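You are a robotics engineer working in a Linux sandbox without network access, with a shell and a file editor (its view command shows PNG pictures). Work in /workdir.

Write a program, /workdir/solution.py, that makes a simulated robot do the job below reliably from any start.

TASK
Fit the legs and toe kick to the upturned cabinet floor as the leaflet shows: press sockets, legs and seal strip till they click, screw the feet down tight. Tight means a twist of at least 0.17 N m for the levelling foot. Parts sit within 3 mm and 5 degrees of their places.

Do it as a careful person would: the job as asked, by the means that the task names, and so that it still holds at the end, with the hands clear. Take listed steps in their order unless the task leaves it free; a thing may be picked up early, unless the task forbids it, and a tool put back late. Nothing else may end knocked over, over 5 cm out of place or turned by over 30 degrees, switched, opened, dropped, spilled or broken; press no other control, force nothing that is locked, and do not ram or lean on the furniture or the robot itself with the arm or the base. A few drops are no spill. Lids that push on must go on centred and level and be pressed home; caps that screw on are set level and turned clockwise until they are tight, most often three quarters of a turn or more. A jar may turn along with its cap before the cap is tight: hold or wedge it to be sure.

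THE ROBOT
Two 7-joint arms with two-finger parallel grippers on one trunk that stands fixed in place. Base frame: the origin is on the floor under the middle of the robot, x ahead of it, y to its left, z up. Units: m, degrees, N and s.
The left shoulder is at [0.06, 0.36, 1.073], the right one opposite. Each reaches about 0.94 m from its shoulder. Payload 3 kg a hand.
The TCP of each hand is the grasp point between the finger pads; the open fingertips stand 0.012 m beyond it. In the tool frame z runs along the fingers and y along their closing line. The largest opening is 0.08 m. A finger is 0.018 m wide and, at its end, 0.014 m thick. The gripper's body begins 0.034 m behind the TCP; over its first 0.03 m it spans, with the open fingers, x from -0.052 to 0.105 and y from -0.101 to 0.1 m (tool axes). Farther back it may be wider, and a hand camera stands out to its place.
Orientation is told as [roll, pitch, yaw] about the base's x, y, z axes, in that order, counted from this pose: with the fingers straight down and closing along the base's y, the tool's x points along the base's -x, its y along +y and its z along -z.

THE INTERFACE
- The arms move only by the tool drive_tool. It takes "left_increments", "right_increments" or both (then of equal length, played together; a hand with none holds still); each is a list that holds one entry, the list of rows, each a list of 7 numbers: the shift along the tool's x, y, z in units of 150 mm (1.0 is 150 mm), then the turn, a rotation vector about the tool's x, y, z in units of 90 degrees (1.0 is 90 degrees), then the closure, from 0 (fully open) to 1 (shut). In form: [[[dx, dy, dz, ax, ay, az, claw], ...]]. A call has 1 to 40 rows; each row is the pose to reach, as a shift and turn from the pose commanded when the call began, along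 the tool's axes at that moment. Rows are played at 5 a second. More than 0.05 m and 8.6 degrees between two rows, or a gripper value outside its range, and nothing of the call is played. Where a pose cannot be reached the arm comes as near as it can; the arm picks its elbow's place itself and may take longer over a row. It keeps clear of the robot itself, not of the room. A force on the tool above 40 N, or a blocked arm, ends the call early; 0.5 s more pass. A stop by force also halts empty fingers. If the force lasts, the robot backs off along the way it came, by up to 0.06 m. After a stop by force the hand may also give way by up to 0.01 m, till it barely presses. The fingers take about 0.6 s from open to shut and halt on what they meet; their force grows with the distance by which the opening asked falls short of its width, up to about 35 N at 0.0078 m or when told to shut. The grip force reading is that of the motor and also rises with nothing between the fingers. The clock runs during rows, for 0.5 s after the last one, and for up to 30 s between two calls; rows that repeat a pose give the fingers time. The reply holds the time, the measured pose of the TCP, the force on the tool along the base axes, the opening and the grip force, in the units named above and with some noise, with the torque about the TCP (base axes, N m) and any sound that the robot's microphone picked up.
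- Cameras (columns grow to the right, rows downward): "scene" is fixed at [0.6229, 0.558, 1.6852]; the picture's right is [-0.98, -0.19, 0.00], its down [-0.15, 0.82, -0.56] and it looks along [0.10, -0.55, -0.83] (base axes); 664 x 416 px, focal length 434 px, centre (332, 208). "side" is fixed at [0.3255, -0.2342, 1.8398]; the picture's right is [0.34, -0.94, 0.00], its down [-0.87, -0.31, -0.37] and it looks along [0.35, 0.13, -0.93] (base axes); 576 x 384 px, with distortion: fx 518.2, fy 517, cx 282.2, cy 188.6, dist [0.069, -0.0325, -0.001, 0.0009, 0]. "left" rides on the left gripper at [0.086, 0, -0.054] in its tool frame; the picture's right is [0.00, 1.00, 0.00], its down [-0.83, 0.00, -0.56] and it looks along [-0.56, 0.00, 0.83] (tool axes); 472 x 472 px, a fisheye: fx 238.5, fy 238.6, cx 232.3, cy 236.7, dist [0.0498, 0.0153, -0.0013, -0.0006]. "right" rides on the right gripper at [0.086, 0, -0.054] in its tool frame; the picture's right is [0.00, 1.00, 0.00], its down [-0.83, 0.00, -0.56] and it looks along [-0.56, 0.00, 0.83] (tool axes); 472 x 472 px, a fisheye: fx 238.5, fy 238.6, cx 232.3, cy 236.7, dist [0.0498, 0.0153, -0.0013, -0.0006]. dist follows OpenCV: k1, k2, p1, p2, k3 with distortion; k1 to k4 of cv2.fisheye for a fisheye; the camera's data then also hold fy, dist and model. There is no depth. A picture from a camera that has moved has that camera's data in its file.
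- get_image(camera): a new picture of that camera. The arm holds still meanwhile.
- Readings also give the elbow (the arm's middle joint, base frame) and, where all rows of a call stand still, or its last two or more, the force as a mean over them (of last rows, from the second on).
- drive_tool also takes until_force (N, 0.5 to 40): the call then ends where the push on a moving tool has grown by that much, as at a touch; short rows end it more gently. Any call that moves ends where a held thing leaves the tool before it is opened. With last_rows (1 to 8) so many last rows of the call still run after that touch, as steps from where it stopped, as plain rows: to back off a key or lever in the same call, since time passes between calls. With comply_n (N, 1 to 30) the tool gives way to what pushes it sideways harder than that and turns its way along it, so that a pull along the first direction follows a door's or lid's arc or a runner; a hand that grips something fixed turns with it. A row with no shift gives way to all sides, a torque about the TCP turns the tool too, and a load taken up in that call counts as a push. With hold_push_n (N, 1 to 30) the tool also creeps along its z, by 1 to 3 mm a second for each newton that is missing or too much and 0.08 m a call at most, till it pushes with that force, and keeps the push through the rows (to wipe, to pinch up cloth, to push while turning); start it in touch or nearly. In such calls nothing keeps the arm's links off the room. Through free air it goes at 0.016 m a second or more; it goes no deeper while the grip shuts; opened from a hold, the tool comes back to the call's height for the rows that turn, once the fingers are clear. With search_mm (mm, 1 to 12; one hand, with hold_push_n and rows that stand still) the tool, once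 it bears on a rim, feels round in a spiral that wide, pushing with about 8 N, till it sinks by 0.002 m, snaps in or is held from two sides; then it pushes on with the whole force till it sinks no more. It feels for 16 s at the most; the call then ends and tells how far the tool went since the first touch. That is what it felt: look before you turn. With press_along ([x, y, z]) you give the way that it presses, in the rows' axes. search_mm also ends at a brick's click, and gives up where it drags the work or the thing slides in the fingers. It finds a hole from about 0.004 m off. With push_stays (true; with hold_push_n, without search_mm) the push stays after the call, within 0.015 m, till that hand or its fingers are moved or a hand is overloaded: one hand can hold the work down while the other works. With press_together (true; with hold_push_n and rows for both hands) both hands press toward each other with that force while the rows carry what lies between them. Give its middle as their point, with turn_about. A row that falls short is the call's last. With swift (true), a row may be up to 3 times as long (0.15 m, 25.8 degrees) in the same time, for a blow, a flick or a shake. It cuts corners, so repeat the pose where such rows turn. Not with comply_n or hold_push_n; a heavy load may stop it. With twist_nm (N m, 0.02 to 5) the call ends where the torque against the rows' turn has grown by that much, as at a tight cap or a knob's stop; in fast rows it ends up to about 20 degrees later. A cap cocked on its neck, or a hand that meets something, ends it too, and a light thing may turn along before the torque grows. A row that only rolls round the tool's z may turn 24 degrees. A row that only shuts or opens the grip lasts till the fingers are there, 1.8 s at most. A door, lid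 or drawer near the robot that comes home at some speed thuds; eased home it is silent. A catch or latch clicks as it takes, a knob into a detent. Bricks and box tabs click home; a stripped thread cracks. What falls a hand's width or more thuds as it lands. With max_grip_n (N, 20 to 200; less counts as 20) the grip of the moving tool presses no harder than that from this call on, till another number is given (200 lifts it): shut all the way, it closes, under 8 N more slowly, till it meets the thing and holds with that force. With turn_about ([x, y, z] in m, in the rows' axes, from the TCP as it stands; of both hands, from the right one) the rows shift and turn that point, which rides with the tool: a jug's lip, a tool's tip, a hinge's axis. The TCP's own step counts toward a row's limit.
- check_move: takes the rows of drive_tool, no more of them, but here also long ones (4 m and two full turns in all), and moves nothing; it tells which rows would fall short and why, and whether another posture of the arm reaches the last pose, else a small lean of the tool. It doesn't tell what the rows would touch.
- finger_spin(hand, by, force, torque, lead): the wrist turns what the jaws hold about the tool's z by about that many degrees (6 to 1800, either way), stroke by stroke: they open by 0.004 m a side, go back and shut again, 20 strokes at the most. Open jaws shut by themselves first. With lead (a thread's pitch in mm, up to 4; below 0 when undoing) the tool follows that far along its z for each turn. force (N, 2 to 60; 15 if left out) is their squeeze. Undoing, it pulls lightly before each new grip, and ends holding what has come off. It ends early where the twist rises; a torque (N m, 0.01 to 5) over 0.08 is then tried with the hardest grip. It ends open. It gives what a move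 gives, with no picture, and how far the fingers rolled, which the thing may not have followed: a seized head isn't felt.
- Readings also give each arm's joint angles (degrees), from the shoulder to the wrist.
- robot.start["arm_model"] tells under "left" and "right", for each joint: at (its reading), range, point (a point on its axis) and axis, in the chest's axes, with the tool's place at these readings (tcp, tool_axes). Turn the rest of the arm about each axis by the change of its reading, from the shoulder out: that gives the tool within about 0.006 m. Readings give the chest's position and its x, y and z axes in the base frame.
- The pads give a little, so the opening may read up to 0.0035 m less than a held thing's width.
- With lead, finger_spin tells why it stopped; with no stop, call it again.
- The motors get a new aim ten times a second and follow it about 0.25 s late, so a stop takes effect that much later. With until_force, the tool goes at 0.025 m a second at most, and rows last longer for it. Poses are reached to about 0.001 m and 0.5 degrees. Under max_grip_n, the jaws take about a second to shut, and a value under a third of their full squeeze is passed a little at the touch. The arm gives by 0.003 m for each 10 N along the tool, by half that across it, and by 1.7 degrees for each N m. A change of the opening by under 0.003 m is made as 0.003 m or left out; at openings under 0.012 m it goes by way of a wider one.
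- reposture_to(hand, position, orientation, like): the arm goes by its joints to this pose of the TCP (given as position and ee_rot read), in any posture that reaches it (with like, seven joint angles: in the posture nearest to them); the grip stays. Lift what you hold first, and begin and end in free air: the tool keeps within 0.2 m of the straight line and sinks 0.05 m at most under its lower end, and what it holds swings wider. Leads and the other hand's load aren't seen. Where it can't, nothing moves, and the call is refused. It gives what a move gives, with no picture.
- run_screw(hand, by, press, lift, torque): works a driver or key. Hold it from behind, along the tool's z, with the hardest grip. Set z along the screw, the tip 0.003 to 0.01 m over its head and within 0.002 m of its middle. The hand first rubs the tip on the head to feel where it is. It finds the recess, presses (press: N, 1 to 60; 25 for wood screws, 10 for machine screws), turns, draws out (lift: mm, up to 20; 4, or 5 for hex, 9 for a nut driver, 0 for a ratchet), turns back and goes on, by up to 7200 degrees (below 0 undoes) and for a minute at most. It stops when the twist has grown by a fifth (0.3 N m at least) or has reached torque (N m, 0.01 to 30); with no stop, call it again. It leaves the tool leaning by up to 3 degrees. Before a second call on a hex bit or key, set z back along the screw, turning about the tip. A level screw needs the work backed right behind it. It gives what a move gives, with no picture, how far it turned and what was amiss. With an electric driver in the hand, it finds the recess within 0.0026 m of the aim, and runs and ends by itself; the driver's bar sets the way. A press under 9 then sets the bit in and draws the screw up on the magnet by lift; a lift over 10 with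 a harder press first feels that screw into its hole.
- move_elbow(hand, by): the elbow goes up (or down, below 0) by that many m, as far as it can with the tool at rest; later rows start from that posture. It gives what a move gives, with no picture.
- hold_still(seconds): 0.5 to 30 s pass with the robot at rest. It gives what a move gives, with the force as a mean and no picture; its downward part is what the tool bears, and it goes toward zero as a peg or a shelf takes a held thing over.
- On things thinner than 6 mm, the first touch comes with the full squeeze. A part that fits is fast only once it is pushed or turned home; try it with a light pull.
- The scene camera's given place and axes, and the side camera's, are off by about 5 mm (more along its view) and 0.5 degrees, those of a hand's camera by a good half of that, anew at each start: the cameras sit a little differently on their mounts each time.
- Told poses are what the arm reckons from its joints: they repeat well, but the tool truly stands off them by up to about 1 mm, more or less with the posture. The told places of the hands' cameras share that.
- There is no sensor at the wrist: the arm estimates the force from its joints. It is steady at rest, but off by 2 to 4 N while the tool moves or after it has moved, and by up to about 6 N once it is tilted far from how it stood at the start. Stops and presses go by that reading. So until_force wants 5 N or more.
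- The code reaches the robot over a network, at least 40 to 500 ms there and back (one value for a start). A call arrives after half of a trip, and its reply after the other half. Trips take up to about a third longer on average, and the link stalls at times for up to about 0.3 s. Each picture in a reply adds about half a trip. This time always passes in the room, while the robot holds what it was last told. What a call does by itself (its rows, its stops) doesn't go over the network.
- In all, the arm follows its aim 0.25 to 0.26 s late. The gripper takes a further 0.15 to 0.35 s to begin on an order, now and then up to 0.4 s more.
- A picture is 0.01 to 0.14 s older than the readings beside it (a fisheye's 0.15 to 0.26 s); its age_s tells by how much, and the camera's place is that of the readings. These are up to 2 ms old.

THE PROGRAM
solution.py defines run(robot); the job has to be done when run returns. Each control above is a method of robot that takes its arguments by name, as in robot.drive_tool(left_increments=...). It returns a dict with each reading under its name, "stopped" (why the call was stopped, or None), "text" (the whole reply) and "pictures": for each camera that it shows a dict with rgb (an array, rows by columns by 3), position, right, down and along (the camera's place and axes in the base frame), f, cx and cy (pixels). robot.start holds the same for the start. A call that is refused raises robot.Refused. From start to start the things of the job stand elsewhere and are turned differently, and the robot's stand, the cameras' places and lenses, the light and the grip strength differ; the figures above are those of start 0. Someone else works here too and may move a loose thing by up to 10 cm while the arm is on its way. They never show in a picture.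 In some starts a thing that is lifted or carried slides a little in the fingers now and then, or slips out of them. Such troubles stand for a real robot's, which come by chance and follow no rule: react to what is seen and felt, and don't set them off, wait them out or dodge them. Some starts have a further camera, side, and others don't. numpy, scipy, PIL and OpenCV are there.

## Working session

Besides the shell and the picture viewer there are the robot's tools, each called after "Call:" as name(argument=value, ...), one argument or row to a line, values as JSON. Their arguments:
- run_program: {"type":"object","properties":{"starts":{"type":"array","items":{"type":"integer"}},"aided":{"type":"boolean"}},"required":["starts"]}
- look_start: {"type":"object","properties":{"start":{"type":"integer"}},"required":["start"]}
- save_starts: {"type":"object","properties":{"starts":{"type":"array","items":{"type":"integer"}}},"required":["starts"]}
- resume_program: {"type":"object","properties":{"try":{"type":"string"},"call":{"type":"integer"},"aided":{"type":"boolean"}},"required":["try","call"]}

Start 0 reads:
time_s: 0.0
left_position: [0.4783, 0.0822, 1.0571]
left_ee_rot: [0.0, -0.1, 0.0]
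left_force: [0.0, 0.0, 0.0]
left_wrist_torque: [0.0, 0.0, 0.0]
left_opening: 0.08
left_finger_force: 0.1
left_joint angles: [28.7, -6.9, 4.7, 128.7, 0.6, 58.1, 33.1]
left_elbow: [0.095, 0.3329, 1.3969]
right_position: [0.4466, -0.2899, 1.061]
right_ee_rot: [0.0, -0.1, -0.1]
right_force: [0.0, 0.0, 0.0]
right_wrist_torque: [0.0, 0.0, 0.0]
right_opening: 0.08
right_finger_force: 0.1
right_joint angles: [5.6, -26.7, 4.4, 147.2, 2.3, 59.3, 8.5]
right_elbow: [-0.0091, -0.3599, 1.392]
chest position: [-0.0001, 0.0, 1.0731]
chest axes: [[1.0, -0.0004, 0.0], [0.0004, 1.0, 0.0], [0.0, 0.0, 1.0]]
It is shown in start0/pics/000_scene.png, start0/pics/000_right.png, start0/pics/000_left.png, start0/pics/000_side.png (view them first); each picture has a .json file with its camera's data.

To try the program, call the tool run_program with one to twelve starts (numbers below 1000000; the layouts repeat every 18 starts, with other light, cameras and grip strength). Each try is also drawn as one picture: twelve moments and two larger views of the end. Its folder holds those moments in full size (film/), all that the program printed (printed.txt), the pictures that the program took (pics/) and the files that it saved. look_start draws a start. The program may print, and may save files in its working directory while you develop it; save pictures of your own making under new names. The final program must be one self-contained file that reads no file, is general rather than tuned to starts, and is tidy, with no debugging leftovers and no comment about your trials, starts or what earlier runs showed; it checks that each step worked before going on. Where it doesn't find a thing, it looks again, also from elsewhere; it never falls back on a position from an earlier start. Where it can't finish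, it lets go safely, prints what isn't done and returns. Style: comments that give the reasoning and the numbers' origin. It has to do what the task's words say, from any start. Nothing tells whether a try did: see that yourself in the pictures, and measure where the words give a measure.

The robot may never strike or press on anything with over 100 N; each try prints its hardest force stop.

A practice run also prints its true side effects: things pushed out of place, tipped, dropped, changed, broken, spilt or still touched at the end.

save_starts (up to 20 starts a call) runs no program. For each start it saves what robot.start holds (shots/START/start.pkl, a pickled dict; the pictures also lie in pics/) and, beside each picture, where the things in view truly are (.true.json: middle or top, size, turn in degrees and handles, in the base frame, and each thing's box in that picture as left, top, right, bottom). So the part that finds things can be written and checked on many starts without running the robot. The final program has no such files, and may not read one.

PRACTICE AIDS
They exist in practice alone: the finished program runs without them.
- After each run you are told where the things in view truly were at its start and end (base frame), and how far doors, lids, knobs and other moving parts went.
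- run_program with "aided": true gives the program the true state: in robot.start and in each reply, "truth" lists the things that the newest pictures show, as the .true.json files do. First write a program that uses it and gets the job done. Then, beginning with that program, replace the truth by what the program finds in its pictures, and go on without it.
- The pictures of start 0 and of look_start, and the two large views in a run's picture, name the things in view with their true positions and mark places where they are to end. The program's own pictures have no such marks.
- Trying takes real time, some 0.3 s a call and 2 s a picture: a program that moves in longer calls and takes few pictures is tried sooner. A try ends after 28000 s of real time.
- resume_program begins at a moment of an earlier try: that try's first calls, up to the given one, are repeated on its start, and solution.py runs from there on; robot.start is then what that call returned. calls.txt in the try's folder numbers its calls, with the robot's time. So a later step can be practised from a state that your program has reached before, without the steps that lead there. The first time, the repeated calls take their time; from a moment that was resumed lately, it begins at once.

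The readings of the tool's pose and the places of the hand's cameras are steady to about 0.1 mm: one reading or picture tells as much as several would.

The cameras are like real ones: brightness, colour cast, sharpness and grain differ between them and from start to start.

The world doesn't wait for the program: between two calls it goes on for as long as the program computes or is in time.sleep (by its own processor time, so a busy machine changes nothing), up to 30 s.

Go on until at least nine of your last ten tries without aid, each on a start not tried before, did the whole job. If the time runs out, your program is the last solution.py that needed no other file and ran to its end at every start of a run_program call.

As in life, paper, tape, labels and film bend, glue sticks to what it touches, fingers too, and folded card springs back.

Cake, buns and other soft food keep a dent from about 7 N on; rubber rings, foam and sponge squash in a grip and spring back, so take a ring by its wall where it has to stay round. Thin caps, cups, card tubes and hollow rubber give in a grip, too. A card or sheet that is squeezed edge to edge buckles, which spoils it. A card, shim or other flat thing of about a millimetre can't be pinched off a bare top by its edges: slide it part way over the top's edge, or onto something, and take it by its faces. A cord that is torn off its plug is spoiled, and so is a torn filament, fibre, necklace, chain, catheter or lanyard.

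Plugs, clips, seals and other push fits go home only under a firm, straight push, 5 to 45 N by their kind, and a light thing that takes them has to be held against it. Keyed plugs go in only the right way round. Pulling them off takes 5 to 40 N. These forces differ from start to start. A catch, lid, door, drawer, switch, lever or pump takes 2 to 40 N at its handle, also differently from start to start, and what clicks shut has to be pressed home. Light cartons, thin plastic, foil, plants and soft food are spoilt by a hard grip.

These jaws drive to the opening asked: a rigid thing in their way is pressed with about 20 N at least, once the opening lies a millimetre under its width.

```bash
cd /workdir; ls -laR . | head -50; cat start0/pics/*.json; nproc; free -g; python3 -V
```

```text
.:
total 16
drwxr-xr-x  4 agent agent 4096 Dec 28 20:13 .
drwxr-xr-x 22 root  root  4096 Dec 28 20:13 ..
drwxr-xr-x  2 agent agent 4096 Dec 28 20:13 pics
drwxr-xr-x  3 agent agent 4096 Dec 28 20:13 start0

./pics:
total 8
drwxr-xr-x 2 agent agent 4096 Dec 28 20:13 .
drwxr-xr-x 4 agent agent 4096 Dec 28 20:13 ..

./start0:
total 12
drwxr-xr-x 3 agent agent 4096 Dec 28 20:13 .
drwxr-xr-x 4 agent agent 4096 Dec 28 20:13 ..
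drwxr-xr-x 2 agent agent 4096 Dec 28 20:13 pics

./start0/pics:
total 1484
drwxr-xr-x 2 agent agent   4096 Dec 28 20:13 .
drwxr-xr-x 3 agent agent   4096 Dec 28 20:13 ..
-rw-r--r-- 1 agent agent    272 Jan  1  1970 000_left.json
-rw-r--r-- 1 agent agent 310652 Jan  1  1970 000_left.png
-rw-r--r-- 1 agent agent    271 Jan  1  1970 000_right.json
-rw-r--r-- 1 agent agent 343939 Jan  1  1970 000_right.png
-rw-r--r-- 1 agent agent    197 Jan  1  1970 000_scene.json
-rw-r--r-- 1 agent agent 467782 Jan  1  1970 000_scene.png
-rw-r--r-- 1 agent agent    275 Jan  1  1970 000_side.json
-rw-r--r-- 1 agent agent 367337 Jan  1  1970 000_side.png
{"position": [0.3926, 0.0821, 1.1116], "right": [-0.0005, 1.0, 0.0003], "down": [0.8261, 0.0003, 0.5635], "along": [0.5635, 0.0005, -0.8261], "f": 238.5, "cx": 232.3, "cy": 236.7, "fy": 238.6, "dist": [0.0498, 0.0153, -0.0013, -0.0006], "model": "fisheye", "age_s": 0.227}{"position": [0.3603, -0.291, 1.1148], "right": [0.0007, 1.0, -0.0], "down": [0.8254, -0.0006, 0.5645], "along": [0.5645, -0.0005, -0.8254], "f": 238.5, "cx": 232.3, "cy": 236.7, "fy": 238.6, "dist": [0.0498, 0.0153, -0.0013, -0.0006], "model": "fisheye", "age_s": 0.254}{"position": [0.6229, 0.558, 1.6852], "right": [-0.9826, -0.1857, 0.0], "down": [-0.1541, 0.8155, -0.5579], "along": [0.1036, -0.5482, -0.8299], "f": 433.9, "cx": 332.0, "cy": 208.0, "age_s": 0.02}{"position": [0.3255, -0.2342, 1.8398], "right": [0.338, -0.9412, 0.0], "down": [-0.8727, -0.3134, -0.3743], "along": [0.3523, 0.1265, -0.9273], "f": 518.2, "cx": 282.2, "cy": 188.6, "fy": 517.0, "dist": [0.069, -0.0325, -0.001, 0.0009, 0], "model": "radial", "age_s": 0.046}2
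               total        used        free      shared  buff/cache   available
Mem:               3           0           3           0           0           3
Swap:              0           0           0
Python 3.13.15
```

View /workdir/start0/pics/000_scene.png

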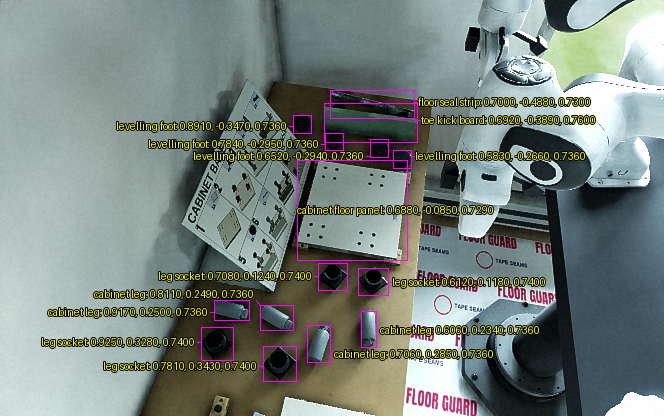

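View /workdir/start0/pics/000_side.png

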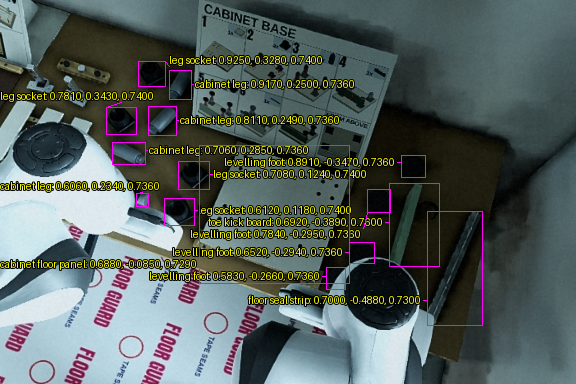

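View /workdir/start0/pics/000_left.png

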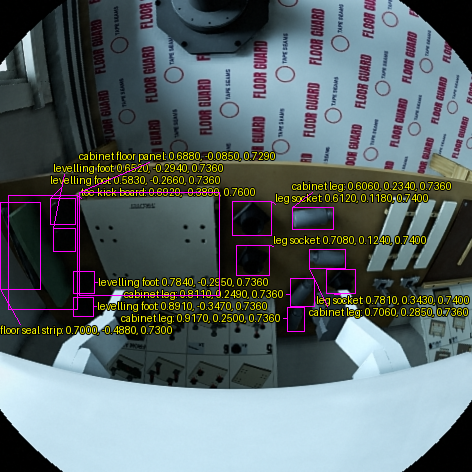

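View /workdir/start0/pics/000_right.png

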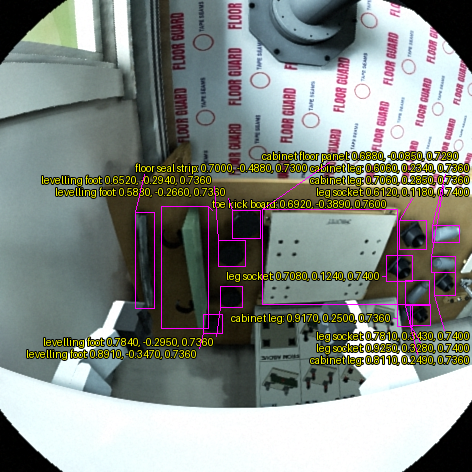

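Call:
save_starts(
  starts=[0,1,2,3,4,5,6,7,8,9,10,11,12,13,14,15,16,17],
)

```text
shots/0: start.pkl, pics/000_scene.true.json, pics/000_right.true.json, pics/000_left.true.json, pics/000_side.true.json
shots/1: start.pkl, pics/000_scene.true.json, pics/000_right.true.json, pics/000_left.true.json, pics/000_side.true.json
shots/2: start.pkl, pics/000_scene.true.json, pics/000_right.true.json, pics/000_left.true.json, pics/000_side.true.json
shots/3: start.pkl, pics/000_scene.true.json, pics/000_right.true.json, pics/000_left.true.json, pics/000_side.true.json
shots/4: start.pkl, pics/000_scene.true.json, pics/000_right.true.json, pics/000_left.true.json, pics/000_side.true.json
shots/5: start.pkl, pics/000_scene.true.json, pics/000_right.true.json, pics/000_left.true.json, pics/000_side.true.json
shots/6: start.pkl, pics/000_scene.true.json, pics/000_right.true.json, pics/000_left.true.json, pics/000_side.true.json
shots/7: start.pkl, pics/000_scene.true.json, pics/000_right.true.json, pics/000_left.true.json, pics/000_side.true.json
shots/8: start.pkl, pics/000_scene.true.json, pics/000_right.true.json, pics/000_left.true.json, pics/000_side.true.json
shots/9: start.pkl, pics/000_scene.true.json, pics/000_right.true.json, pics/000_left.true.json, pics/000_side.true.json
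shots/10: start.pkl, pics/000_scene.true.json, pics/000_right.true.json, pics/000_left.true.json, pics/000_side.true.json
shots/11: start.pkl, pics/000_scene.true.json, pics/000_right.true.json, pics/000_left.true.json, pics/000_side.true.json
shots/12: start.pkl, pics/000_scene.true.json, pics/000_right.true.json, pics/000_left.true.json, pics/000_side.true.json
shots/13: start.pkl, pics/000_scene.true.json, pics/000_right.true.json, pics/000_left.true.json, pics/000_side.true.json
shots/14: start.pkl, pics/000_scene.true.json, pics/000_right.true.json, pics/000_left.true.json, pics/000_side.true.json
shots/15: start.pkl, pics/000_scene.true.json, pics/000_right.true.json, pics/000_left.true.json, pics/000_side.true.json
shots/16: start.pkl, pics/000_scene.true.json, pics/000_right.true.json, pics/000_left.true.json, pics/000_side.true.json
shots/17: start.pkl, pics/000_scene.true.json, pics/000_right.true.json, pics/000_left.true.json, pics/000_side.true.json
```

```bash
cd /workdir; ls -R shots/0 shots/1; cat shots/0/pics/000_scene.true.json; echo; python3 -c "
import pickle
s=pickle.load(open('shots/0/start.pkl','rb'))
for k,v in s.items():
    if k=='pictures':
        for c,p in v.items(): print(c,{a:(b if a!='rgb' else b.shape) for a,b in p.items()})
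    else: print(k,v)
"; pip list 2>/dev/null
```

```text
shots/0:
pics
start.pkl

shots/0/pics:
000_left.json
000_left.png
000_left.true.json
000_right.json
000_right.png
000_right.true.json
000_scene.json
000_scene.png
000_scene.true.json
000_side.json
000_side.png
000_side.true.json

shots/1:
pics
start.pkl

shots/1/pics:
000_left.json
000_left.png
000_left.true.json
000_right.json
000_right.png
000_right.true.json
000_scene.json
000_scene.png
000_scene.true.json
000_side.json
000_side.png
000_side.true.json
{"time_s": 0.0, "things": [{"name": "toe kick board", "centre": [0.692, -0.389, 0.76], "size": [0.268, 0.066, 0.08], "yaw": 180.0, "tilt": 0, "foot_top_z": [0.72, 0.8], "box": [324, 103, 417, 142]}, {"name": "leg socket", "centre": [0.612, 0.118, 0.74], "size": [0.052, 0.052, 0.04], "yaw": 137.0, "tilt": 0, "foot_top_z": [0.72, 0.76], "box": [358, 268, 388, 295]}, {"name": "leg socket", "centre": [0.781, 0.343, 0.74], "size": [0.052, 0.052, 0.04], "yaw": -28.0, "tilt": 0, "foot_top_z": [0.72, 0.76], "box": [263, 346, 296, 381]}, {"name": "leg socket", "centre": [0.708, 0.124, 0.74], "size": [0.052, 0.052, 0.04], "yaw": 65.0, "tilt": 0, "foot_top_z": [0.72, 0.76], "box": [318, 263, 347, 290]}, {"name": "leg socket", "centre": [0.925, 0.328, 0.74], "size": [0.052, 0.052, 0.04], "yaw": -129.0, "tilt": 0, "foot_top_z": [0.72, 0.76], "box": [201, 327, 233, 360]}, {"name": "cabinet leg", "centre": [0.706, 0.285, 0.736], "size": [0.032, 0.032, 0.074], "yaw": -97.0, "tilt": 90, "foot_top_z": [0.72, 0.752], "box": [307, 325, 330, 362]}, {"name": "cabinet leg", "centre": [0.811, 0.249, 0.736], "size": [0.032, 0.032, 0.074], "yaw": 162.0, "tilt": 90, "foot_top_z": [0.72, 0.752], "box": [260, 305, 293, 330]}, {"name": "cabinet leg", "centre": [0.917, 0.25, 0.736], "size": [0.032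, 0.032, 0.074], "yaw": 176.0, "tilt": 90, "foot_top_z": [0.72, 0.752], "box": [214, 300, 249, 320]}, {"name": "cabinet leg", "centre": [0.606, 0.234, 0.736], "size": [0.032, 0.032, 0.074], "yaw": 99.0, "tilt": 90, "foot_top_z": [0.72, 0.752], "box": [361, 311, 376, 347]}, {"name": "levelling foot", "centre": [0.583, -0.266, 0.736], "size": [0.051, 0.051, 0.032], "yaw": -176.0, "tilt": 0, "foot_top_z": [0.72, 0.752], "box": [393, 150, 411, 168]}, {"name": "levelling foot", "centre": [0.652, -0.294, 0.736], "size": [0.051, 0.051, 0.032], "yaw": -93.0, "tilt": 0, "foot_top_z": [0.72, 0.752], "box": [370, 139, 388, 157]}, {"name": "levelling foot", "centre": [0.784, -0.295, 0.736], "size": [0.051, 0.051, 0.032], "yaw": 34.0, "tilt": 0, "foot_top_z": [0.72, 0.752], "box": [325, 133, 343, 150]}, {"name": "levelling foot", "centre": [0.891, -0.347, 0.736], "size": [0.051, 0.051, 0.032], "yaw": -23.0, "tilt": 0, "foot_top_z": [0.72, 0.752], "box": [293, 115, 311, 133]}, {"name": "floor seal strip", "centre": [0.7, -0.488, 0.73], "size": [0.268, 0.021, 0.021], "yaw": 171.0, "tilt": 0, "foot_top_z": [0.72, 0.741], "box": [330, 90, 414, 118]}, {"name": "cabinet floor panel", "centre": [0.688, -0.085, 0.729], "size": [0.268, 0.25, 0.018], "yaw": -90.0, "tilt": 0, "foot_top_z": [0.72, 0.738], "box": [297, 160, 407, 260]}]}
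stopped None
text time_s: 0.0
left_position: [0.4783, 0.0822, 1.0571]
left_ee_rot: [0.0, -0.1, 0.0]
left_force: [0.0, 0.0, 0.0]
left_wrist_torque: [0.0, 0.0, 0.0]
left_opening: 0.08
left_finger_force: 0.1
left_joint angles: [28.7, -6.9, 4.7, 128.7, 0.6, 58.1, 33.1]
left_elbow: [0.095, 0.3329, 1.3969]
right_position: [0.4466, -0.2899, 1.061]
right_ee_rot: [0.0, -0.1, -0.1]
right_force: [0.0, 0.0, 0.0]
right_wrist_torque: [0.0, 0.0, 0.0]
right_opening: 0.08
right_finger_force: 0.1
right_joint angles: [5.6, -26.7, 4.4, 147.2, 2.3, 59.3, 8.5]
right_elbow: [-0.0091, -0.3599, 1.392]
chest position: [-0.0001, 0.0, 1.0731]
chest axes: [[1.0, -0.0004, 0.0], [0.0004, 1.0, 0.0], [0.0, 0.0, 1.0]]
time_s 0.0
left_position [0.4783, 0.0822, 1.0571]
left_ee_rot [0.0, -0.1, 0.0]
left_force [0.0, 0.0, 0.0]
left_wrist_torque [0.0, 0.0, 0.0]
left_opening 0.08
left_finger_force 0.1
left_joint angles [28.7, -6.9, 4.7, 128.7, 0.6, 58.1, 33.1]
left_elbow [0.095, 0.3329, 1.3969]
right_position [0.4466, -0.2899, 1.061]
right_ee_rot [0.0, -0.1, -0.1]
right_force [0.0, 0.0, 0.0]
right_wrist_torque [0.0, 0.0, 0.0]
right_opening 0.08
right_finger_force 0.1
right_joint angles [5.6, -26.7, 4.4, 147.2, 2.3, 59.3, 8.5]
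right_elbow [-0.0091, -0.3599, 1.392]
chest position [-0.0001, 0.0, 1.0731]
chest axes [[1.0, -0.0004, 0.0], [0.0004, 1.0, 0.0], [0.0, 0.0, 1.0]]
scene {'position': array([0.6229, 0.558 , 1.6852]), 'right': array([-0.9826, -0.1857,  0.    ]), 'down': array([-0.1541,  0.8155, -0.5579]), 'along': array([ 0.1036, -0.5482, -0.8299]), 'f': 433.9, 'cx': 332.0, 'cy': 208.0, 'age_s': 0.02, 'rgb': (416, 664, 3)}
right {'position': array([ 0.3603, -0.291 ,  1.1148]), 'right': array([ 7.e-04,  1.e+00, -0.e+00]), 'down': array([ 8.254e-01, -6.000e-04,  5.645e-01]), 'along': array([ 5.645e-01, -5.000e-04, -8.254e-01]), 'f': 238.5, 'cx': 232.3, 'cy': 236.7, 'fy': 238.6, 'dist': array([ 0.0498,  0.0153, -0.0013, -0.0006]), 'model': 'fisheye', 'age_s': 0.254, 'rgb': (472, 472, 3)}
left {'position': array([0.3926, 0.0821, 1.1116]), 'right': array([-5.e-04,  1.e+00,  3.e-04]), 'down': array([8.261e-01, 3.000e-04, 5.635e-01]), 'along': array([ 5.635e-01,  5.000e-04, -8.261e-01]), 'f': 238.5, 'cx': 232.3, 'cy': 236.7, 'fy': 238.6, 'dist': array([ 0.0498,  0.0153, -0.0013, -0.0006]), 'model': 'fisheye', 'age_s': 0.227, 'rgb': (472, 472, 3)}
side {'position': array([ 0.3255, -0.2342,  1.8398]), 'right': array([ 0.338 , -0.9412,  0.    ]), 'down': array([-0.8727, -0.3134, -0.3743]), 'along': array([ 0.3523,  0.1265, -0.9273]), 'f': 518.2, 'cx': 282.2, 'cy': 188.6, 'fy': 517.0, 'dist': array([ 0.069 , -0.0325, -0.001 ,  0.0009,  0.    ]), 'model': 'radial', 'age_s': 0.046, 'rgb': (384, 576, 3)}
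arm_model {'left': {'at': [28.73, -6.88, 4.73, 128.69, 0.6, 58.14, 33.1], 'range': [[-164.0, 164.0], [-99.0, 99.0], [-164.0, 164.0], [6.0, 174.0], [-164.0, 164.0], [-33.0, 179.0], [-209.0, 119.0]], 'point': [[0.06, 0.36, 0.0], [0.06, 0.36, 0.0], [0.0268, 0.3782, 0.3137], [0.0951, 0.333, 0.3236], [0.4044, 0.1304, 0.1912], [0.4044, 0.1304, 0.1912], [0.4783, 0.0824, 0.0842]], 'axis': [[0.0, 0.0, -1.0], [0.4806, 0.8769, 0.0], [0.1051, -0.0576, -0.9928], [0.5508, 0.8346, 0.0099], [-0.712, 0.4636, 0.5274], [0.5462, 0.8377, 0.001], [-0.001, -0.0005, 1.0]], 'slides': [False, False, False, False, False, False, False], 'tcp': [0.4784, 0.0825, -0.0158], 'tool_axes': [[-1.0, 0.0001, -0.001], [0.0001, 1.0, 0.0005], [0.001, 0.0005, -1.0]]}, 'right': {'at': [5.63, -26.7, 4.43, 147.25, 2.31, 59.27, 8.5], 'range': [[-164.0, 164.0], [-99.0, 99.0], [-164.0, 164.0], [6.0, 174.0], [-164.0, 164.0], [-33.0, 179.0], [-209.0, 119.0]], 'point': [[0.06, -0.36, 0.0], [0.06, -0.36, 0.0], [-0.0813, -0.3739, 0.2823], [-0.0088, -0.3604, 0.3193], [0.3592, -0.3026, 0.1948], [0.3592, -0.3026, 0.1948], [0.4465, -0.2897, 0.088]], 'axis': [[0.0, 0.0, 1.0], [-0.0981, 0.9952, 0.0], [-0.4471, -0.0441, 0.8934], [-0.1665, 0.9854, -0.0347], [0.8515, 0.126, -0.509], [-0.1464, 0.9892, -0.0001], [0.0023, 0.0003, -1.0]], 'slides': [False, False, False, False, False, False, False], 'tcp': [0.4467, -0.2896, -0.012], 'tool_axes': [[-1.0, 0.0014, -0.0023], [0.0014, 1.0, 0.0003], [0.0023, 0.0003, -1.0]]}}
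```

```bash
cd /workdir; mkdir -p v; cat > summ.py <<'E'
import json,pickle,glob
for s in range(18):
    st=pickle.load(open(f'shots/{s}/start.pkl','rb'))
    print('==',s,st['left_position'],st['right_position'],st['chest position'],list(st['pictures']), st['pictures']['scene']['position'], st['pictures']['scene']['rgb'].shape, st['pictures']['scene']['f'])
    th={}
    for f in glob.glob(f'shots/{s}/pics/*.true.json'):
        for t in json.load(open(f))['things']:
            th[(t['name'],tuple(t['centre']))]=t
    for k in sorted(th):
        t=th[k]; print('   ',t['name'],t['centre'],t['size'],t['yaw'],t['tilt'], {a:b for a,b in t.items() if a not in('name','centre','size','yaw','tilt','foot_top_z','box')} or '')
E
python3 summ.py | head -150
python3 -c "
import cv2,numpy as np
ims=[cv2.resize(cv2.imread(f'shots/{s}/pics/000_scene.png'),(664,416)) for s in range(18)]
for k in range(3):
    cv2.imwrite(f'v/sc{k}.png',np.vstack([np.hstack(ims[k*6+2*i:k*6+2*i+2]) for i in range(3)]))
"
```

```text
== 0 [0.4783, 0.0822, 1.0571] [0.4466, -0.2899, 1.061] [-0.0001, 0.0, 1.0731] ['scene', 'right', 'left', 'side'] [0.6229 0.558  1.6852] (416, 664, 3) 433.9
    cabinet floor panel [0.688, -0.085, 0.729] [0.268, 0.25, 0.018] -90.0 0 
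    cabinet leg [0.606, 0.234, 0.736] [0.032, 0.032, 0.074] 99.0 90 
    cabinet leg [0.706, 0.285, 0.736] [0.032, 0.032, 0.074] -97.0 90 
    cabinet leg [0.811, 0.249, 0.736] [0.032, 0.032, 0.074] 162.0 90 
    cabinet leg [0.917, 0.25, 0.736] [0.032, 0.032, 0.074] 176.0 90 
    floor seal strip [0.7, -0.488, 0.73] [0.268, 0.021, 0.021] 171.0 0 
    leg socket [0.612, 0.118, 0.74] [0.052, 0.052, 0.04] 137.0 0 
    leg socket [0.708, 0.124, 0.74] [0.052, 0.052, 0.04] 65.0 0 
    leg socket [0.781, 0.343, 0.74] [0.052, 0.052, 0.04] -28.0 0 
    leg socket [0.925, 0.328, 0.74] [0.052, 0.052, 0.04] -129.0 0 
    levelling foot [0.583, -0.266, 0.736] [0.051, 0.051, 0.032] -176.0 0 
    levelling foot [0.652, -0.294, 0.736] [0.051, 0.051, 0.032] -93.0 0 
    levelling foot [0.784, -0.295, 0.736] [0.051, 0.051, 0.032] 34.0 0 
    levelling foot [0.891, -0.347, 0.736] [0.051, 0.051, 0.032] -23.0 0 
    toe kick board [0.692, -0.389, 0.76] [0.268, 0.066, 0.08] 180.0 0 
== 1 [0.4918, 0.1488, 1.0655] [0.4565, -0.2481, 0.9694] [0.0, -0.0, 1.073] ['scene', 'right', 'left', 'side'] [0.0207 1.2966 1.7489] (416, 664, 3) 571.5
    cabinet floor panel [0.688, -0.085, 0.729] [0.268, 0.25, 0.018] -90.0 0 
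    cabinet leg [0.671, 0.221, 0.736] [0.032, 0.032, 0.074] 48.0 90 
    cabinet leg [0.785, 0.236, 0.736] [0.032, 0.032, 0.074] 95.0 90 
    cabinet leg [0.811, 0.355, 0.736] [0.032, 0.032, 0.074] 75.0 90 
    cabinet leg [0.934, 0.252, 0.736] [0.032, 0.032, 0.074] 170.0 90 
    floor seal strip [0.68, -0.502, 0.73] [0.268, 0.021, 0.021] 0.0 0 
    leg socket [0.561, 0.198, 0.74] [0.052, 0.052, 0.04] 110.0 0 
    leg socket [0.568, 0.317, 0.74] [0.052, 0.052, 0.04] 157.0 0 
    leg socket [0.677, 0.357, 0.74] [0.052, 0.052, 0.04] -87.0 0 
    leg socket [0.768, 0.133, 0.74] [0.052, 0.052, 0.04] -166.0 0 
    levelling foot [0.571, -0.28, 0.736] [0.051, 0.051, 0.032] -108.0 0 
    levelling foot [0.656, -0.285, 0.736] [0.051, 0.051, 0.032] -73.0 0 
    levelling foot [0.742, -0.285, 0.736] [0.051, 0.051, 0.032] -110.0 0 
    levelling foot [0.869, -0.288, 0.736] [0.051, 0.051, 0.032] -110.0 0 
    toe kick board [0.774, -0.394, 0.76] [0.268, 0.066, 0.08] -179.0 0 
== 2 [0.6157, 0.1269, 1.045] [0.4939, -0.2743, 0.9974] [0.0001, -0.0001, 1.0728] ['scene', 'right', 'left', 'side'] [0.2664 0.6836 1.4157] (416, 664, 3) 540.7
    cabinet floor panel [0.688, -0.085, 0.729] [0.268, 0.25, 0.018] -90.0 0 
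    cabinet leg [0.606, 0.26, 0.736] [0.032, 0.032, 0.074] -91.0 90 
    cabinet leg [0.69, 0.129, 0.736] [0.032, 0.032, 0.074] 2.0 90 
    cabinet leg [0.805, 0.243, 0.736] [0.032, 0.032, 0.074] 19.0 90 
    cabinet leg [0.876, 0.356, 0.736] [0.032, 0.032, 0.074] -41.0 90 
    cabinet leg leaflet [0.93, -0.039, 0.853] [0.42, 0.193, 0.265] -90.0 0 
    floor seal strip [0.714, -0.489, 0.73] [0.268, 0.021, 0.021] 3.0 0 
    leg socket [0.575, 0.106, 0.74] [0.052, 0.052, 0.04] 58.0 0 
    leg socket [0.637, 0.349, 0.74] [0.052, 0.052, 0.04] 171.0 0 
    leg socket [0.686, 0.203, 0.74] [0.052, 0.052, 0.04] 111.0 0 
    leg socket [0.715, 0.319, 0.74] [0.052, 0.052, 0.04] 19.0 0 
    levelling foot [0.611, -0.287, 0.736] [0.051, 0.051, 0.032] 30.0 0 
    levelling foot [0.628, -0.395, 0.736] [0.051, 0.051, 0.032] -101.0 0 
    levelling foot [0.721, -0.287, 0.736] [0.051, 0.051, 0.032] -70.0 0 
    levelling foot [0.827, -0.311, 0.736] [0.051, 0.051, 0.032] 26.0 0 
    toe kick board [0.835, -0.404, 0.76] [0.268, 0.066, 0.08] -3.0 0 
== 3 [0.6176, 0.1813, 0.9806] [0.5652, -0.3116, 1.0019] [-0.0001, 0.0001, 1.073] ['scene', 'right', 'left', 'side'] [0.9158 0.5931 1.653 ] (416, 664, 3) 373.5
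    cabinet floor panel [0.688, -0.085, 0.729] [0.268, 0.25, 0.018] -90.0 0 
    cabinet leg [0.582, 0.3, 0.736] [0.032, 0.032, 0.074] -14.0 90 
    cabinet leg [0.598, 0.17, 0.736] [0.032, 0.032, 0.074] 71.0 90 
    cabinet leg [0.845, 0.251, 0.736] [0.032, 0.032, 0.074] -104.0 90 
    cabinet leg [0.931, 0.374, 0.736] [0.032, 0.032, 0.074] 160.0 90 
    door plank [0.655, 0.428, 0.732] [0.194, 0.044, 0.006] 0.0 0 
    floor seal strip [0.761, -0.484, 0.73] [0.268, 0.021, 0.021] -4.0 0 
    leg socket [0.687, 0.357, 0.74] [0.052, 0.052, 0.04] 13.0 0 
    leg socket [0.693, 0.123, 0.74] [0.052, 0.052, 0.04] 85.0 0 
    leg socket [0.731, 0.275, 0.74] [0.052, 0.052, 0.04] 33.0 0 
    leg socket [0.771, 0.124, 0.74] [0.052, 0.052, 0.04] 23.0 0 
    levelling foot [0.58, -0.274, 0.736] [0.051, 0.051, 0.032] 147.0 0 
    levelling foot [0.677, -0.289, 0.736] [0.051, 0.051, 0.032] -92.0 0 
    levelling foot [0.768, -0.291, 0.736] [0.051, 0.051, 0.032] -77.0 0 
    levelling foot [0.896, -0.35, 0.736] [0.051, 0.051, 0.032] -98.0 0 
    toe kick board [0.684, -0.389, 0.76] [0.268, 0.066, 0.08] -176.0 0 
== 4 [0.5615, 0.2065, 1.0583] [0.4506, -0.3269, 1.0304] [0.0001, -0.0001, 1.0731] ['scene', 'right', 'left', 'side'] [0.1074 1.2657 1.8161] (416, 664, 3) 571.5
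    cabinet leg [0.654, 0.209, 0.736] [0.032, 0.032, 0.074] -79.0 90 
    cabinet leg [0.731, 0.132, 0.736] [0.032, 0.032, 0.074] -48.0 90 
    cabinet leg [0.755, 0.226, 0.736] [0.032, 0.032, 0.074] -128.0 90 
    cabinet leg [0.873, 0.308, 0.736] [0.032, 0.032, 0.074] 26.0 90 
    door plank [0.655, 0.428, 0.732] [0.194, 0.044, 0.006] 0.0 0 
    floor seal strip [0.665, -0.491, 0.73] [0.268, 0.021, 0.021] 8.0 0 
    leg socket [0.57, 0.112, 0.74] [0.052, 0.052, 0.04] 34.0 0 
    leg socket [0.572, 0.306, 0.74] [0.052, 0.052, 0.04] 163.0 0 
    leg socket [0.579, 0.207, 0.74] [0.052, 0.052, 0.04] 27.0 0 
    leg socket [0.689, 0.338, 0.74] [0.052, 0.052, 0.04] 41.0 0 
    levelling foot [0.579, -0.321, 0.736] [0.051, 0.051, 0.032] 86.0 0 
    levelling foot [0.678, -0.322, 0.736] [0.051, 0.051, 0.032] -97.0 0 
    levelling foot [0.765, -0.311, 0.736] [0.051, 0.051, 0.032] -94.0 0 
    levelling foot [0.94, -0.311, 0.736] [0.051, 0.051, 0.032] -102.0 0 
    toe kick board [0.694, -0.404, 0.76] [0.268, 0.066, 0.08] 178.0 0 
== 5 [0.4795, 0.0722, 1.0017] [0.5271, -0.3558, 0.9842] [-0.0002, 0.0, 1.0729] ['scene', 'right', 'left', 'side'] [0.1896 0.6284 1.9732] (416, 664, 3) 571.5
    cabinet floor panel [0.738, -0.135, 0.729] [0.268, 0.25, 0.018] -90.0 0 
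    cabinet leg [0.58, 0.201, 0.736] [0.032, 0.032, 0.074] -133.0 90 
    cabinet leg [0.616, 0.061, 0.736] [0.032, 0.032, 0.074] -171.0 90 
    cabinet leg [0.774, 0.206, 0.736] [0.032, 0.032, 0.074] 171.0 90 
    cabinet leg [0.837, 0.081, 0.736] [0.032, 0.032, 0.074] 97.0 90 
    floor seal strip [0.747, -0.548, 0.73] [0.268, 0.021, 0.021] -1.0 0 
    leg socket [0.674, 0.196, 0.74] [0.052, 0.052, 0.04] -105.0 0 
    leg socket [0.688, 0.299, 0.74] [0.052, 0.052, 0.04] -173.0 0 
    leg socket [0.741, 0.1, 0.74] [0.052, 0.052, 0.04] 60.0 0 
    leg socket [0.91, 0.328, 0.74] [0.052, 0.052, 0.04] 113.0 0 
    levelling foot [0.721, -0.399, 0.736] [0.051, 0.051, 0.032] -67.0 0 
    levelling foot [0.735, -0.323, 0.736] [0.051, 0.051, 0.032] -87.0 0 
    levelling foot [0.803, -0.37, 0.736] [0.051, 0.051, 0.032] -2.0 0 
    levelling foot [0.902, -0.366, 0.736] [0.051, 0.051, 0.032] -21.0 0 
    toe kick board [0.79, -0.484, 0.76] [0.268, 0.066, 0.08] 180.0 0 
== 6 [0.4962, 0.1502, 1.0612] [0.5655, -0.3115, 1.0468] [-0.0001, -0.0, 1.073] ['scene', 'right', 'left', 'side'] [0.5517 0.7089 1.9419] (416, 664, 3) 548.3
    cabinet floor panel [0.688, -0.085, 0.729] [0.268, 0.25, 0.018] -90.0 0 
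    cabinet leg [0.628, 0.107, 0.736] [0.032, 0.032, 0.074] 12.0 90 
    cabinet leg [0.705, 0.252, 0.736] [0.032, 0.032, 0.074] -76.0 90 
    cabinet leg [0.749, 0.105, 0.736] [0.032, 0.032, 0.074] -24.0 90 
    cabinet leg [0.917, 0.258, 0.736] [0.032, 0.032, 0.074] -51.0 90 
    floor seal strip [0.664, -0.472, 0.73] [0.268, 0.021, 0.021] 179.0 0 
    leg socket [0.56, 0.312, 0.74] [0.052, 0.052, 0.04] -2.0 0 
    leg socket [0.725, 0.339, 0.74] [0.052, 0.052, 0.04] -105.0 0 
    leg socket [0.78, 0.206, 0.74] [0.052, 0.052, 0.04] -167.0 0 
    leg socket [0.809, 0.324, 0.74] [0.052, 0.052, 0.04] 104.0 0 
    levelling foot [0.579, -0.346, 0.736] [0.051, 0.051, 0.032] 168.0 0 
    levelling foot [0.659, -0.311, 0.736] [0.051, 0.051, 0.032] -97.0 0 
    levelling foot [0.755, -0.277, 0.736] [0.051, 0.051, 0.032] -103.0 0 
    levelling foot [0.865, -0.289, 0.736] [0.051, 0.051, 0.032] -106.0 0 
    toe kick board [0.816, -0.399, 0.76] [0.268, 0.066, 0.08] -176.0 0 
== 7 [0.5747, 0.151, 0.9864] [0.5612, -0.4027, 0.9978] [-0.0, -0.0002, 1.0732] ['scene', 'right', 'left', 'side'] [0.2321 0.6866 1.9727] (416, 664, 3) 571.5
    cabinet floor panel [0.688, -0.085, 0.729] [0.268, 0.25, 0.018] -90.0 0 
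    cabinet leg [0.559, 0.224, 0.736] [0.032, 0.032, 0.074] -3.0 90 
    cabinet leg [0.658, 0.185, 0.736] [0.032, 0.032, 0.074] -17.0 90 
    cabinet leg [0.727, 0.321, 0.736] [0.032, 0.032, 0.074] 83.0 90 
    cabinet leg [0.755, 0.205, 0.736] [0.032, 0.032, 0.074] -135.0 90 
    door plank [0.655, 0.428, 0.732] [0.194, 0.044, 0.006] 0.0 0 
    floor seal strip [0.66, -0.476, 0.73] [0.268, 0.021, 0.021] -176.0 0 
    leg socket [0.608, 0.094, 0.74] [0.052, 0.052, 0.04] 176.0 0 
    leg socket [0.651, 0.319, 0.74] [0.052, 0.052, 0.04] 153.0 0 
    leg socket [0.721, 0.099, 0.74] [0.052, 0.052, 0.04] -88.0 0 
    leg socket [0.862, 0.374, 0.74] [0.052, 0.052, 0.04] -59.0 0 
    levelling foot [0.537, -0.309, 0.736] [0.051, 0.051, 0.032] 40.0 0 
    levelling foot [0.663, -0.292, 0.736] [0.051, 0.051, 0.032] -3.0 0 
    levelling foot [0.731, -0.271, 0.736] [0.051, 0.051, 0.032] 178.0 0 
    levelling foot [0.911, -0.276, 0.736] [0.051, 0.051, 0.032] -113.0 0 
    toe kick board [0.72, -0.403, 0.76] [0.268, 0.066, 0.08] 1.0 0 
== 8 [0.6338, 0.2202, 1.0288] [0.4546, -0.2493, 1.0566] [0.0001, -0.0001, 1.0731] ['scene', 'right', 'left', 'side'] [0.7967 1.207  2.0948] (416, 664, 3) 571.5
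    cabinet leg [0.567, 0.161, 0.736] [0.032, 0.032, 0.074] 143.0 90 
    cabinet leg [0.59, 0.335, 0.736] [0.032, 0.032, 0.074] 153.0 90 
    cabinet leg [0.672, 0.167, 0.736] [0.032, 0.032, 0.074] -98.0 90 
    cabinet leg [0.93, 0.313, 0.736] [0.032, 0.032, 0.074] -72.0 90 
    door plank [0.655, 0.428, 0.732] [0.194, 0.044, 0.006] 0.0 0 
    door plank [0.655, 0.503, 0.732] [0.194, 0.044, 0.006] 0.0 0 
    floor seal strip [0.699, -0.484, 0.73] [0.268, 0.021, 0.021] 7.0 0 
    leg socket [0.55, 0.223, 0.74] [0.052, 0.052, 0.04] 177.0 0 
    leg socket [0.701, 0.274, 0.74] [0.052, 0.052, 0.04] -105.0 0 
    leg socket [0.785, 0.196, 0.74] [0.052, 0.052, 0.04] -160.0 0 
    leg socket [0.816, 0.348, 0.74] [0.052, 0.052, 0.04] -81.0 0 
    levelling foot [0.577, -0.301, 0.736] [0.051, 0.051, 0.032] 92.0 0 
    levelling foot [0.671, -0.309, 0.736] [0.051, 0.051, 0.032] -104.0 0 
    levelling foot [0.76, -0.301, 0.736] [0.051, 0.051, 0.032] -112.0 0 
    levelling foot [0.862, -0.305, 0.736] [0.051, 0.051, 0.032] 176.0 0 
    toe kick board [0.68, -0.393, 0.76] [0.268, 0.066, 0.08] -178.0 0 
== 9 [0.6222, 0.1268, 1.0541] [0.5594, -0.3156, 1.0152] [-0.0001, 0.0001, 1.073] ['scene', 'right', 'left', 'side'] [0.1794 0.6328 1.4399] (416, 664, 3) 515.7
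    cabinet floor panel [0.688, -0.085, 0.729] [0.268, 0.25, 0.018] -90.0 0 
```

View /workdir/v/sc0.png

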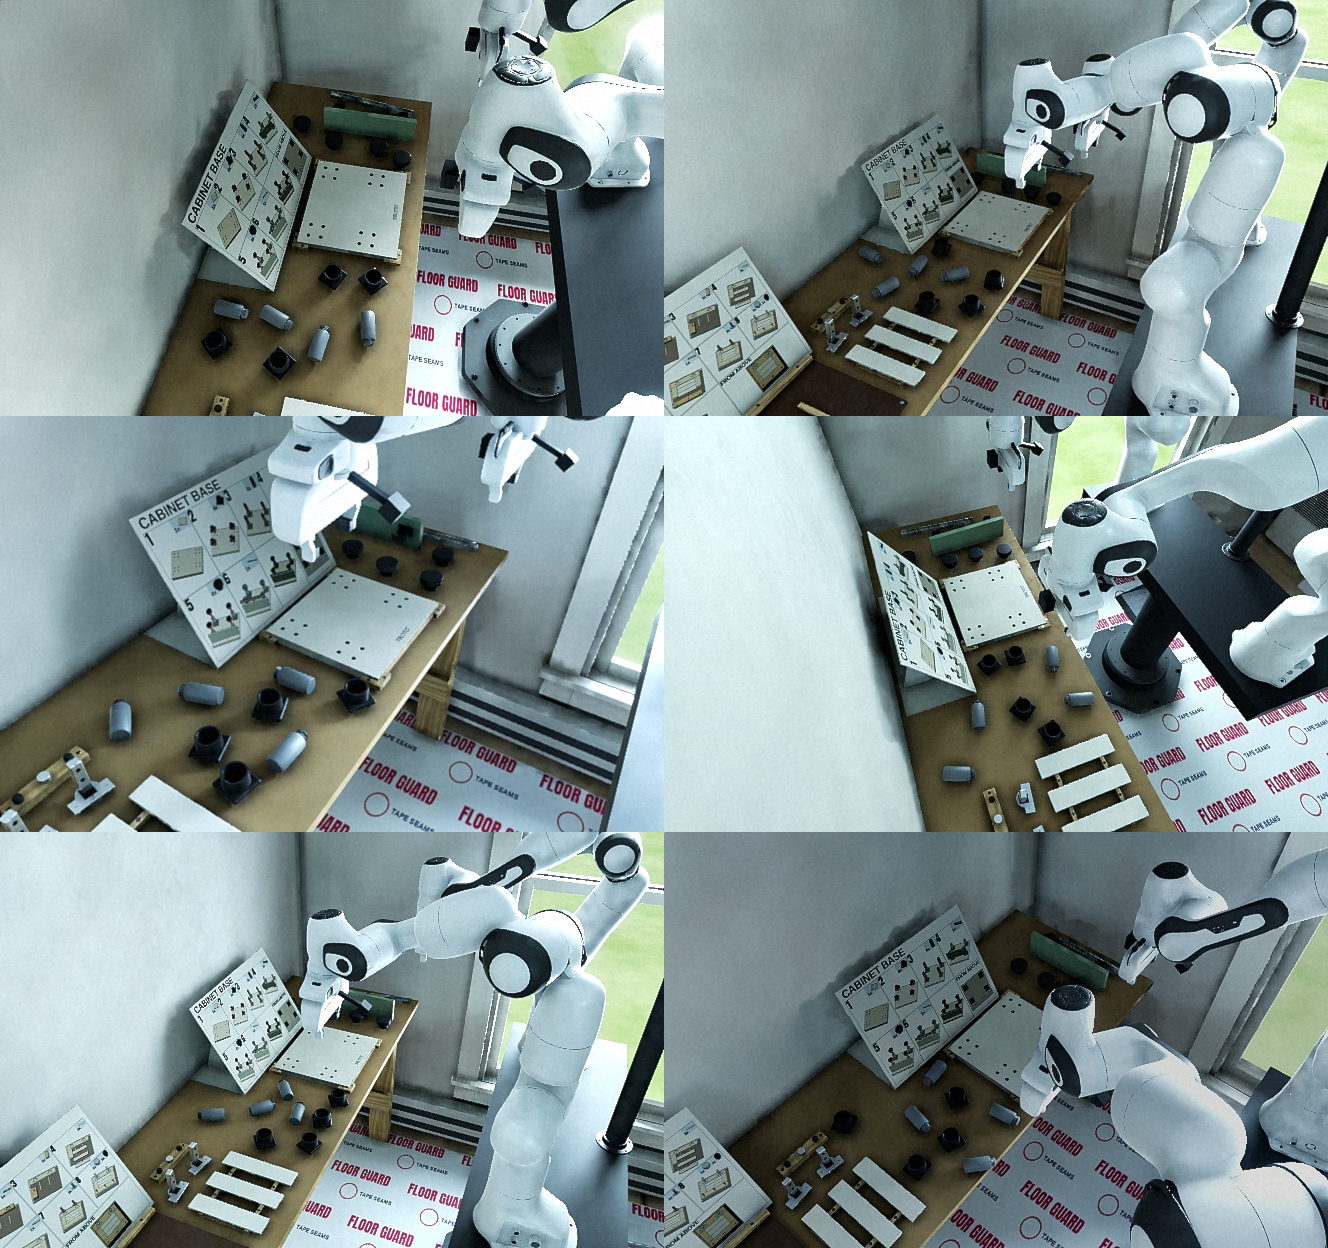

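```bash
cd /workdir; python3 summ.py | tail -n +148 | grep -v "cabinet leg \[\|leg socket\|levelling foot"; python3 - <<'E'
import json,glob,numpy as np
for nm in ['cabinet leg','leg socket','levelling foot','toe kick board','floor seal strip']:
    P=[]
    for s in range(18):
        S=set()
        for f in glob.glob(f'shots/{s}/pics/*.true.json'):
            for t in json.load(open(f))['things']:
                if t['name']==nm: S.add(tuple(t['centre'])+(t['yaw'],t['tilt']))
        P+=list(S)
    P=np.array(P); print(nm,len(P),P.min(0),P.max(0))
E
```

```text
    toe kick board [0.68, -0.393, 0.76] [0.268, 0.066, 0.08] -178.0 0 
== 9 [0.6222, 0.1268, 1.0541] [0.5594, -0.3156, 1.0152] [-0.0001, 0.0001, 1.073] ['scene', 'right', 'left', 'side'] [0.1794 0.6328 1.4399] (416, 664, 3) 515.7
    cabinet floor panel [0.688, -0.085, 0.729] [0.268, 0.25, 0.018] -90.0 0 
    cabinet leg leaflet [0.934, -0.025, 0.853] [0.42, 0.193, 0.265] -90.0 0 
    floor seal strip [0.707, -0.47, 0.73] [0.268, 0.021, 0.021] 1.0 0 
    toe kick board [0.695, -0.393, 0.76] [0.268, 0.066, 0.08] -178.0 0 
== 10 [0.5163, 0.1436, 1.0489] [0.5448, -0.3978, 0.9815] [-0.0, -0.0002, 1.0731] ['scene', 'right', 'left', 'side'] [-0.1381  1.6259  2.1096] (416, 664, 3) 571.5
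    cabinet floor panel [0.688, -0.085, 0.729] [0.268, 0.25, 0.018] -90.0 0 
    door plank [0.655, 0.428, 0.732] [0.194, 0.044, 0.006] 0.0 0 
    floor seal strip [0.772, -0.478, 0.73] [0.268, 0.021, 0.021] -4.0 0 
    toe kick board [0.682, -0.395, 0.76] [0.268, 0.066, 0.08] 178.0 0 
== 11 [0.6345, 0.2028, 1.0447] [0.4513, -0.2653, 1.0136] [0.0, -0.0002, 1.0729] ['scene', 'right', 'left', 'side'] [0.3876 0.9343 1.6918] (416, 664, 3) 571.5
    cabinet floor panel [0.688, -0.085, 0.729] [0.268, 0.25, 0.018] -90.0 0 
    door plank [0.655, 0.428, 0.732] [0.194, 0.044, 0.006] 0.0 0 
    floor seal strip [0.745, -0.463, 0.73] [0.268, 0.021, 0.021] 10.0 0 
    toe kick board [0.696, -0.375, 0.76] [0.268, 0.066, 0.08] -178.0 0 
== 12 [0.5816, 0.1858, 1.064] [0.5194, -0.2867, 0.9665] [0.0002, 0.0, 1.0731] ['scene', 'right', 'left', 'side'] [0.0343 0.5675 1.3772] (416, 664, 3) 571.5
    cabinet floor panel [0.688, -0.085, 0.729] [0.268, 0.25, 0.018] -90.0 0 
    door plank [0.655, 0.428, 0.732] [0.194, 0.044, 0.006] 0.0 0 
    floor seal strip [0.686, -0.468, 0.73] [0.268, 0.021, 0.021] -6.0 0 
    toe kick board [0.681, -0.392, 0.76] [0.268, 0.066, 0.08] 179.0 0 
== 13 [0.5171, 0.1767, 1.0174] [0.5671, -0.3835, 1.0214] [-0.0, 0.0001, 1.073] ['scene', 'right', 'left', 'side'] [0.5252 0.6887 1.5082] (416, 664, 3) 451.9
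    cabinet floor panel [0.688, -0.085, 0.729] [0.268, 0.25, 0.018] -90.0 0 
    door plank [0.655, 0.428, 0.732] [0.194, 0.044, 0.006] 0.0 0 
    floor seal strip [0.704, -0.489, 0.73] [0.268, 0.021, 0.021] -174.0 0 
    toe kick board [0.693, -0.401, 0.76] [0.268, 0.066, 0.08] -175.0 0 
== 14 [0.6145, 0.144, 1.0059] [0.4861, -0.2853, 1.0159] [0.0, 0.0001, 1.0731] ['scene', 'right', 'left', 'side'] [0.0355 0.8574 2.2752] (416, 664, 3) 571.5
    cabinet floor panel [0.688, -0.085, 0.729] [0.268, 0.25, 0.018] -90.0 0 
    door plank [0.655, 0.428, 0.732] [0.194, 0.044, 0.006] 0.0 0 
    floor seal strip [0.761, -0.48, 0.73] [0.268, 0.021, 0.021] 3.0 0 
    toe kick board [0.697, -0.388, 0.76] [0.268, 0.066, 0.08] 178.0 0 
== 15 [0.6272, 0.1193, 1.023] [0.4257, -0.3076, 0.9626] [-0.0001, -0.0002, 1.0729] ['scene', 'right', 'left', 'side'] [0.8733 0.5312 1.6431] (416, 664, 3) 373.9
    cabinet floor panel [0.688, -0.085, 0.729] [0.268, 0.25, 0.018] -90.0 0 
    cabinet leg leaflet [0.932, -0.033, 0.853] [0.42, 0.193, 0.265] -90.0 0 
    floor seal strip [0.739, -0.484, 0.73] [0.268, 0.021, 0.021] 0.0 0 
    toe kick board [0.671, -0.373, 0.76] [0.268, 0.066, 0.08] -4.0 0 
== 16 [0.5478, 0.1448, 1.0321] [0.6209, -0.3215, 1.0049] [0.0001, -0.0001, 1.073] ['scene', 'right', 'left', 'side'] [0.9094 0.4896 1.6292] (416, 664, 3) 373.1
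    cabinet floor panel [0.688, -0.085, 0.729] [0.268, 0.25, 0.018] -90.0 0 
    door plank [0.655, 0.428, 0.732] [0.194, 0.044, 0.006] 0.0 0 
    floor seal strip [0.678, -0.441, 0.73] [0.268, 0.021, 0.021] 1.0 0 
    toe kick board [0.668, -0.37, 0.76] [0.268, 0.066, 0.08] -179.0 0 
== 17 [0.4157, 0.5827, 1.0472] [0.4504, -0.3405, 1.045] [-0.0, -0.0001, 1.0731] ['scene', 'right', 'left', 'side'] [0.2798 0.5164 1.7767] (416, 664, 3) 506.3
    door plank [0.655, 0.503, 0.732] [0.194, 0.044, 0.006] 0.0 0 
    door plank [0.655, 0.578, 0.732] [0.194, 0.044, 0.006] 0.0 0 
    floor seal strip [0.81, -0.493, 0.73] [0.268, 0.021, 0.021] 171.0 0 
    toe kick board [0.833, -0.386, 0.76] [0.268, 0.066, 0.08] 175.0 0 
cabinet leg 72 [ 5.39e-01  6.10e-02  7.36e-01 -1.71e+02  9.00e+01] [  0.935   0.377   0.736 176.     90.   ]
leg socket 72 [ 5.42e-01  8.80e-02  7.40e-01 -1.73e+02  0.00e+00] [  0.925   0.375   0.74  178.      0.   ]
levelling foot 72 [   0.537   -0.435    0.736 -177.       0.   ] [  0.94   -0.261   0.736 178.      0.   ]
toe kick board 18 [   0.668   -0.484    0.76  -179.       0.   ] [  0.835  -0.37    0.76  180.      0.   ]
floor seal strip 18 [   0.66    -0.548    0.73  -176.       0.   ] [  0.81   -0.441   0.73  179.      0.   ]
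```

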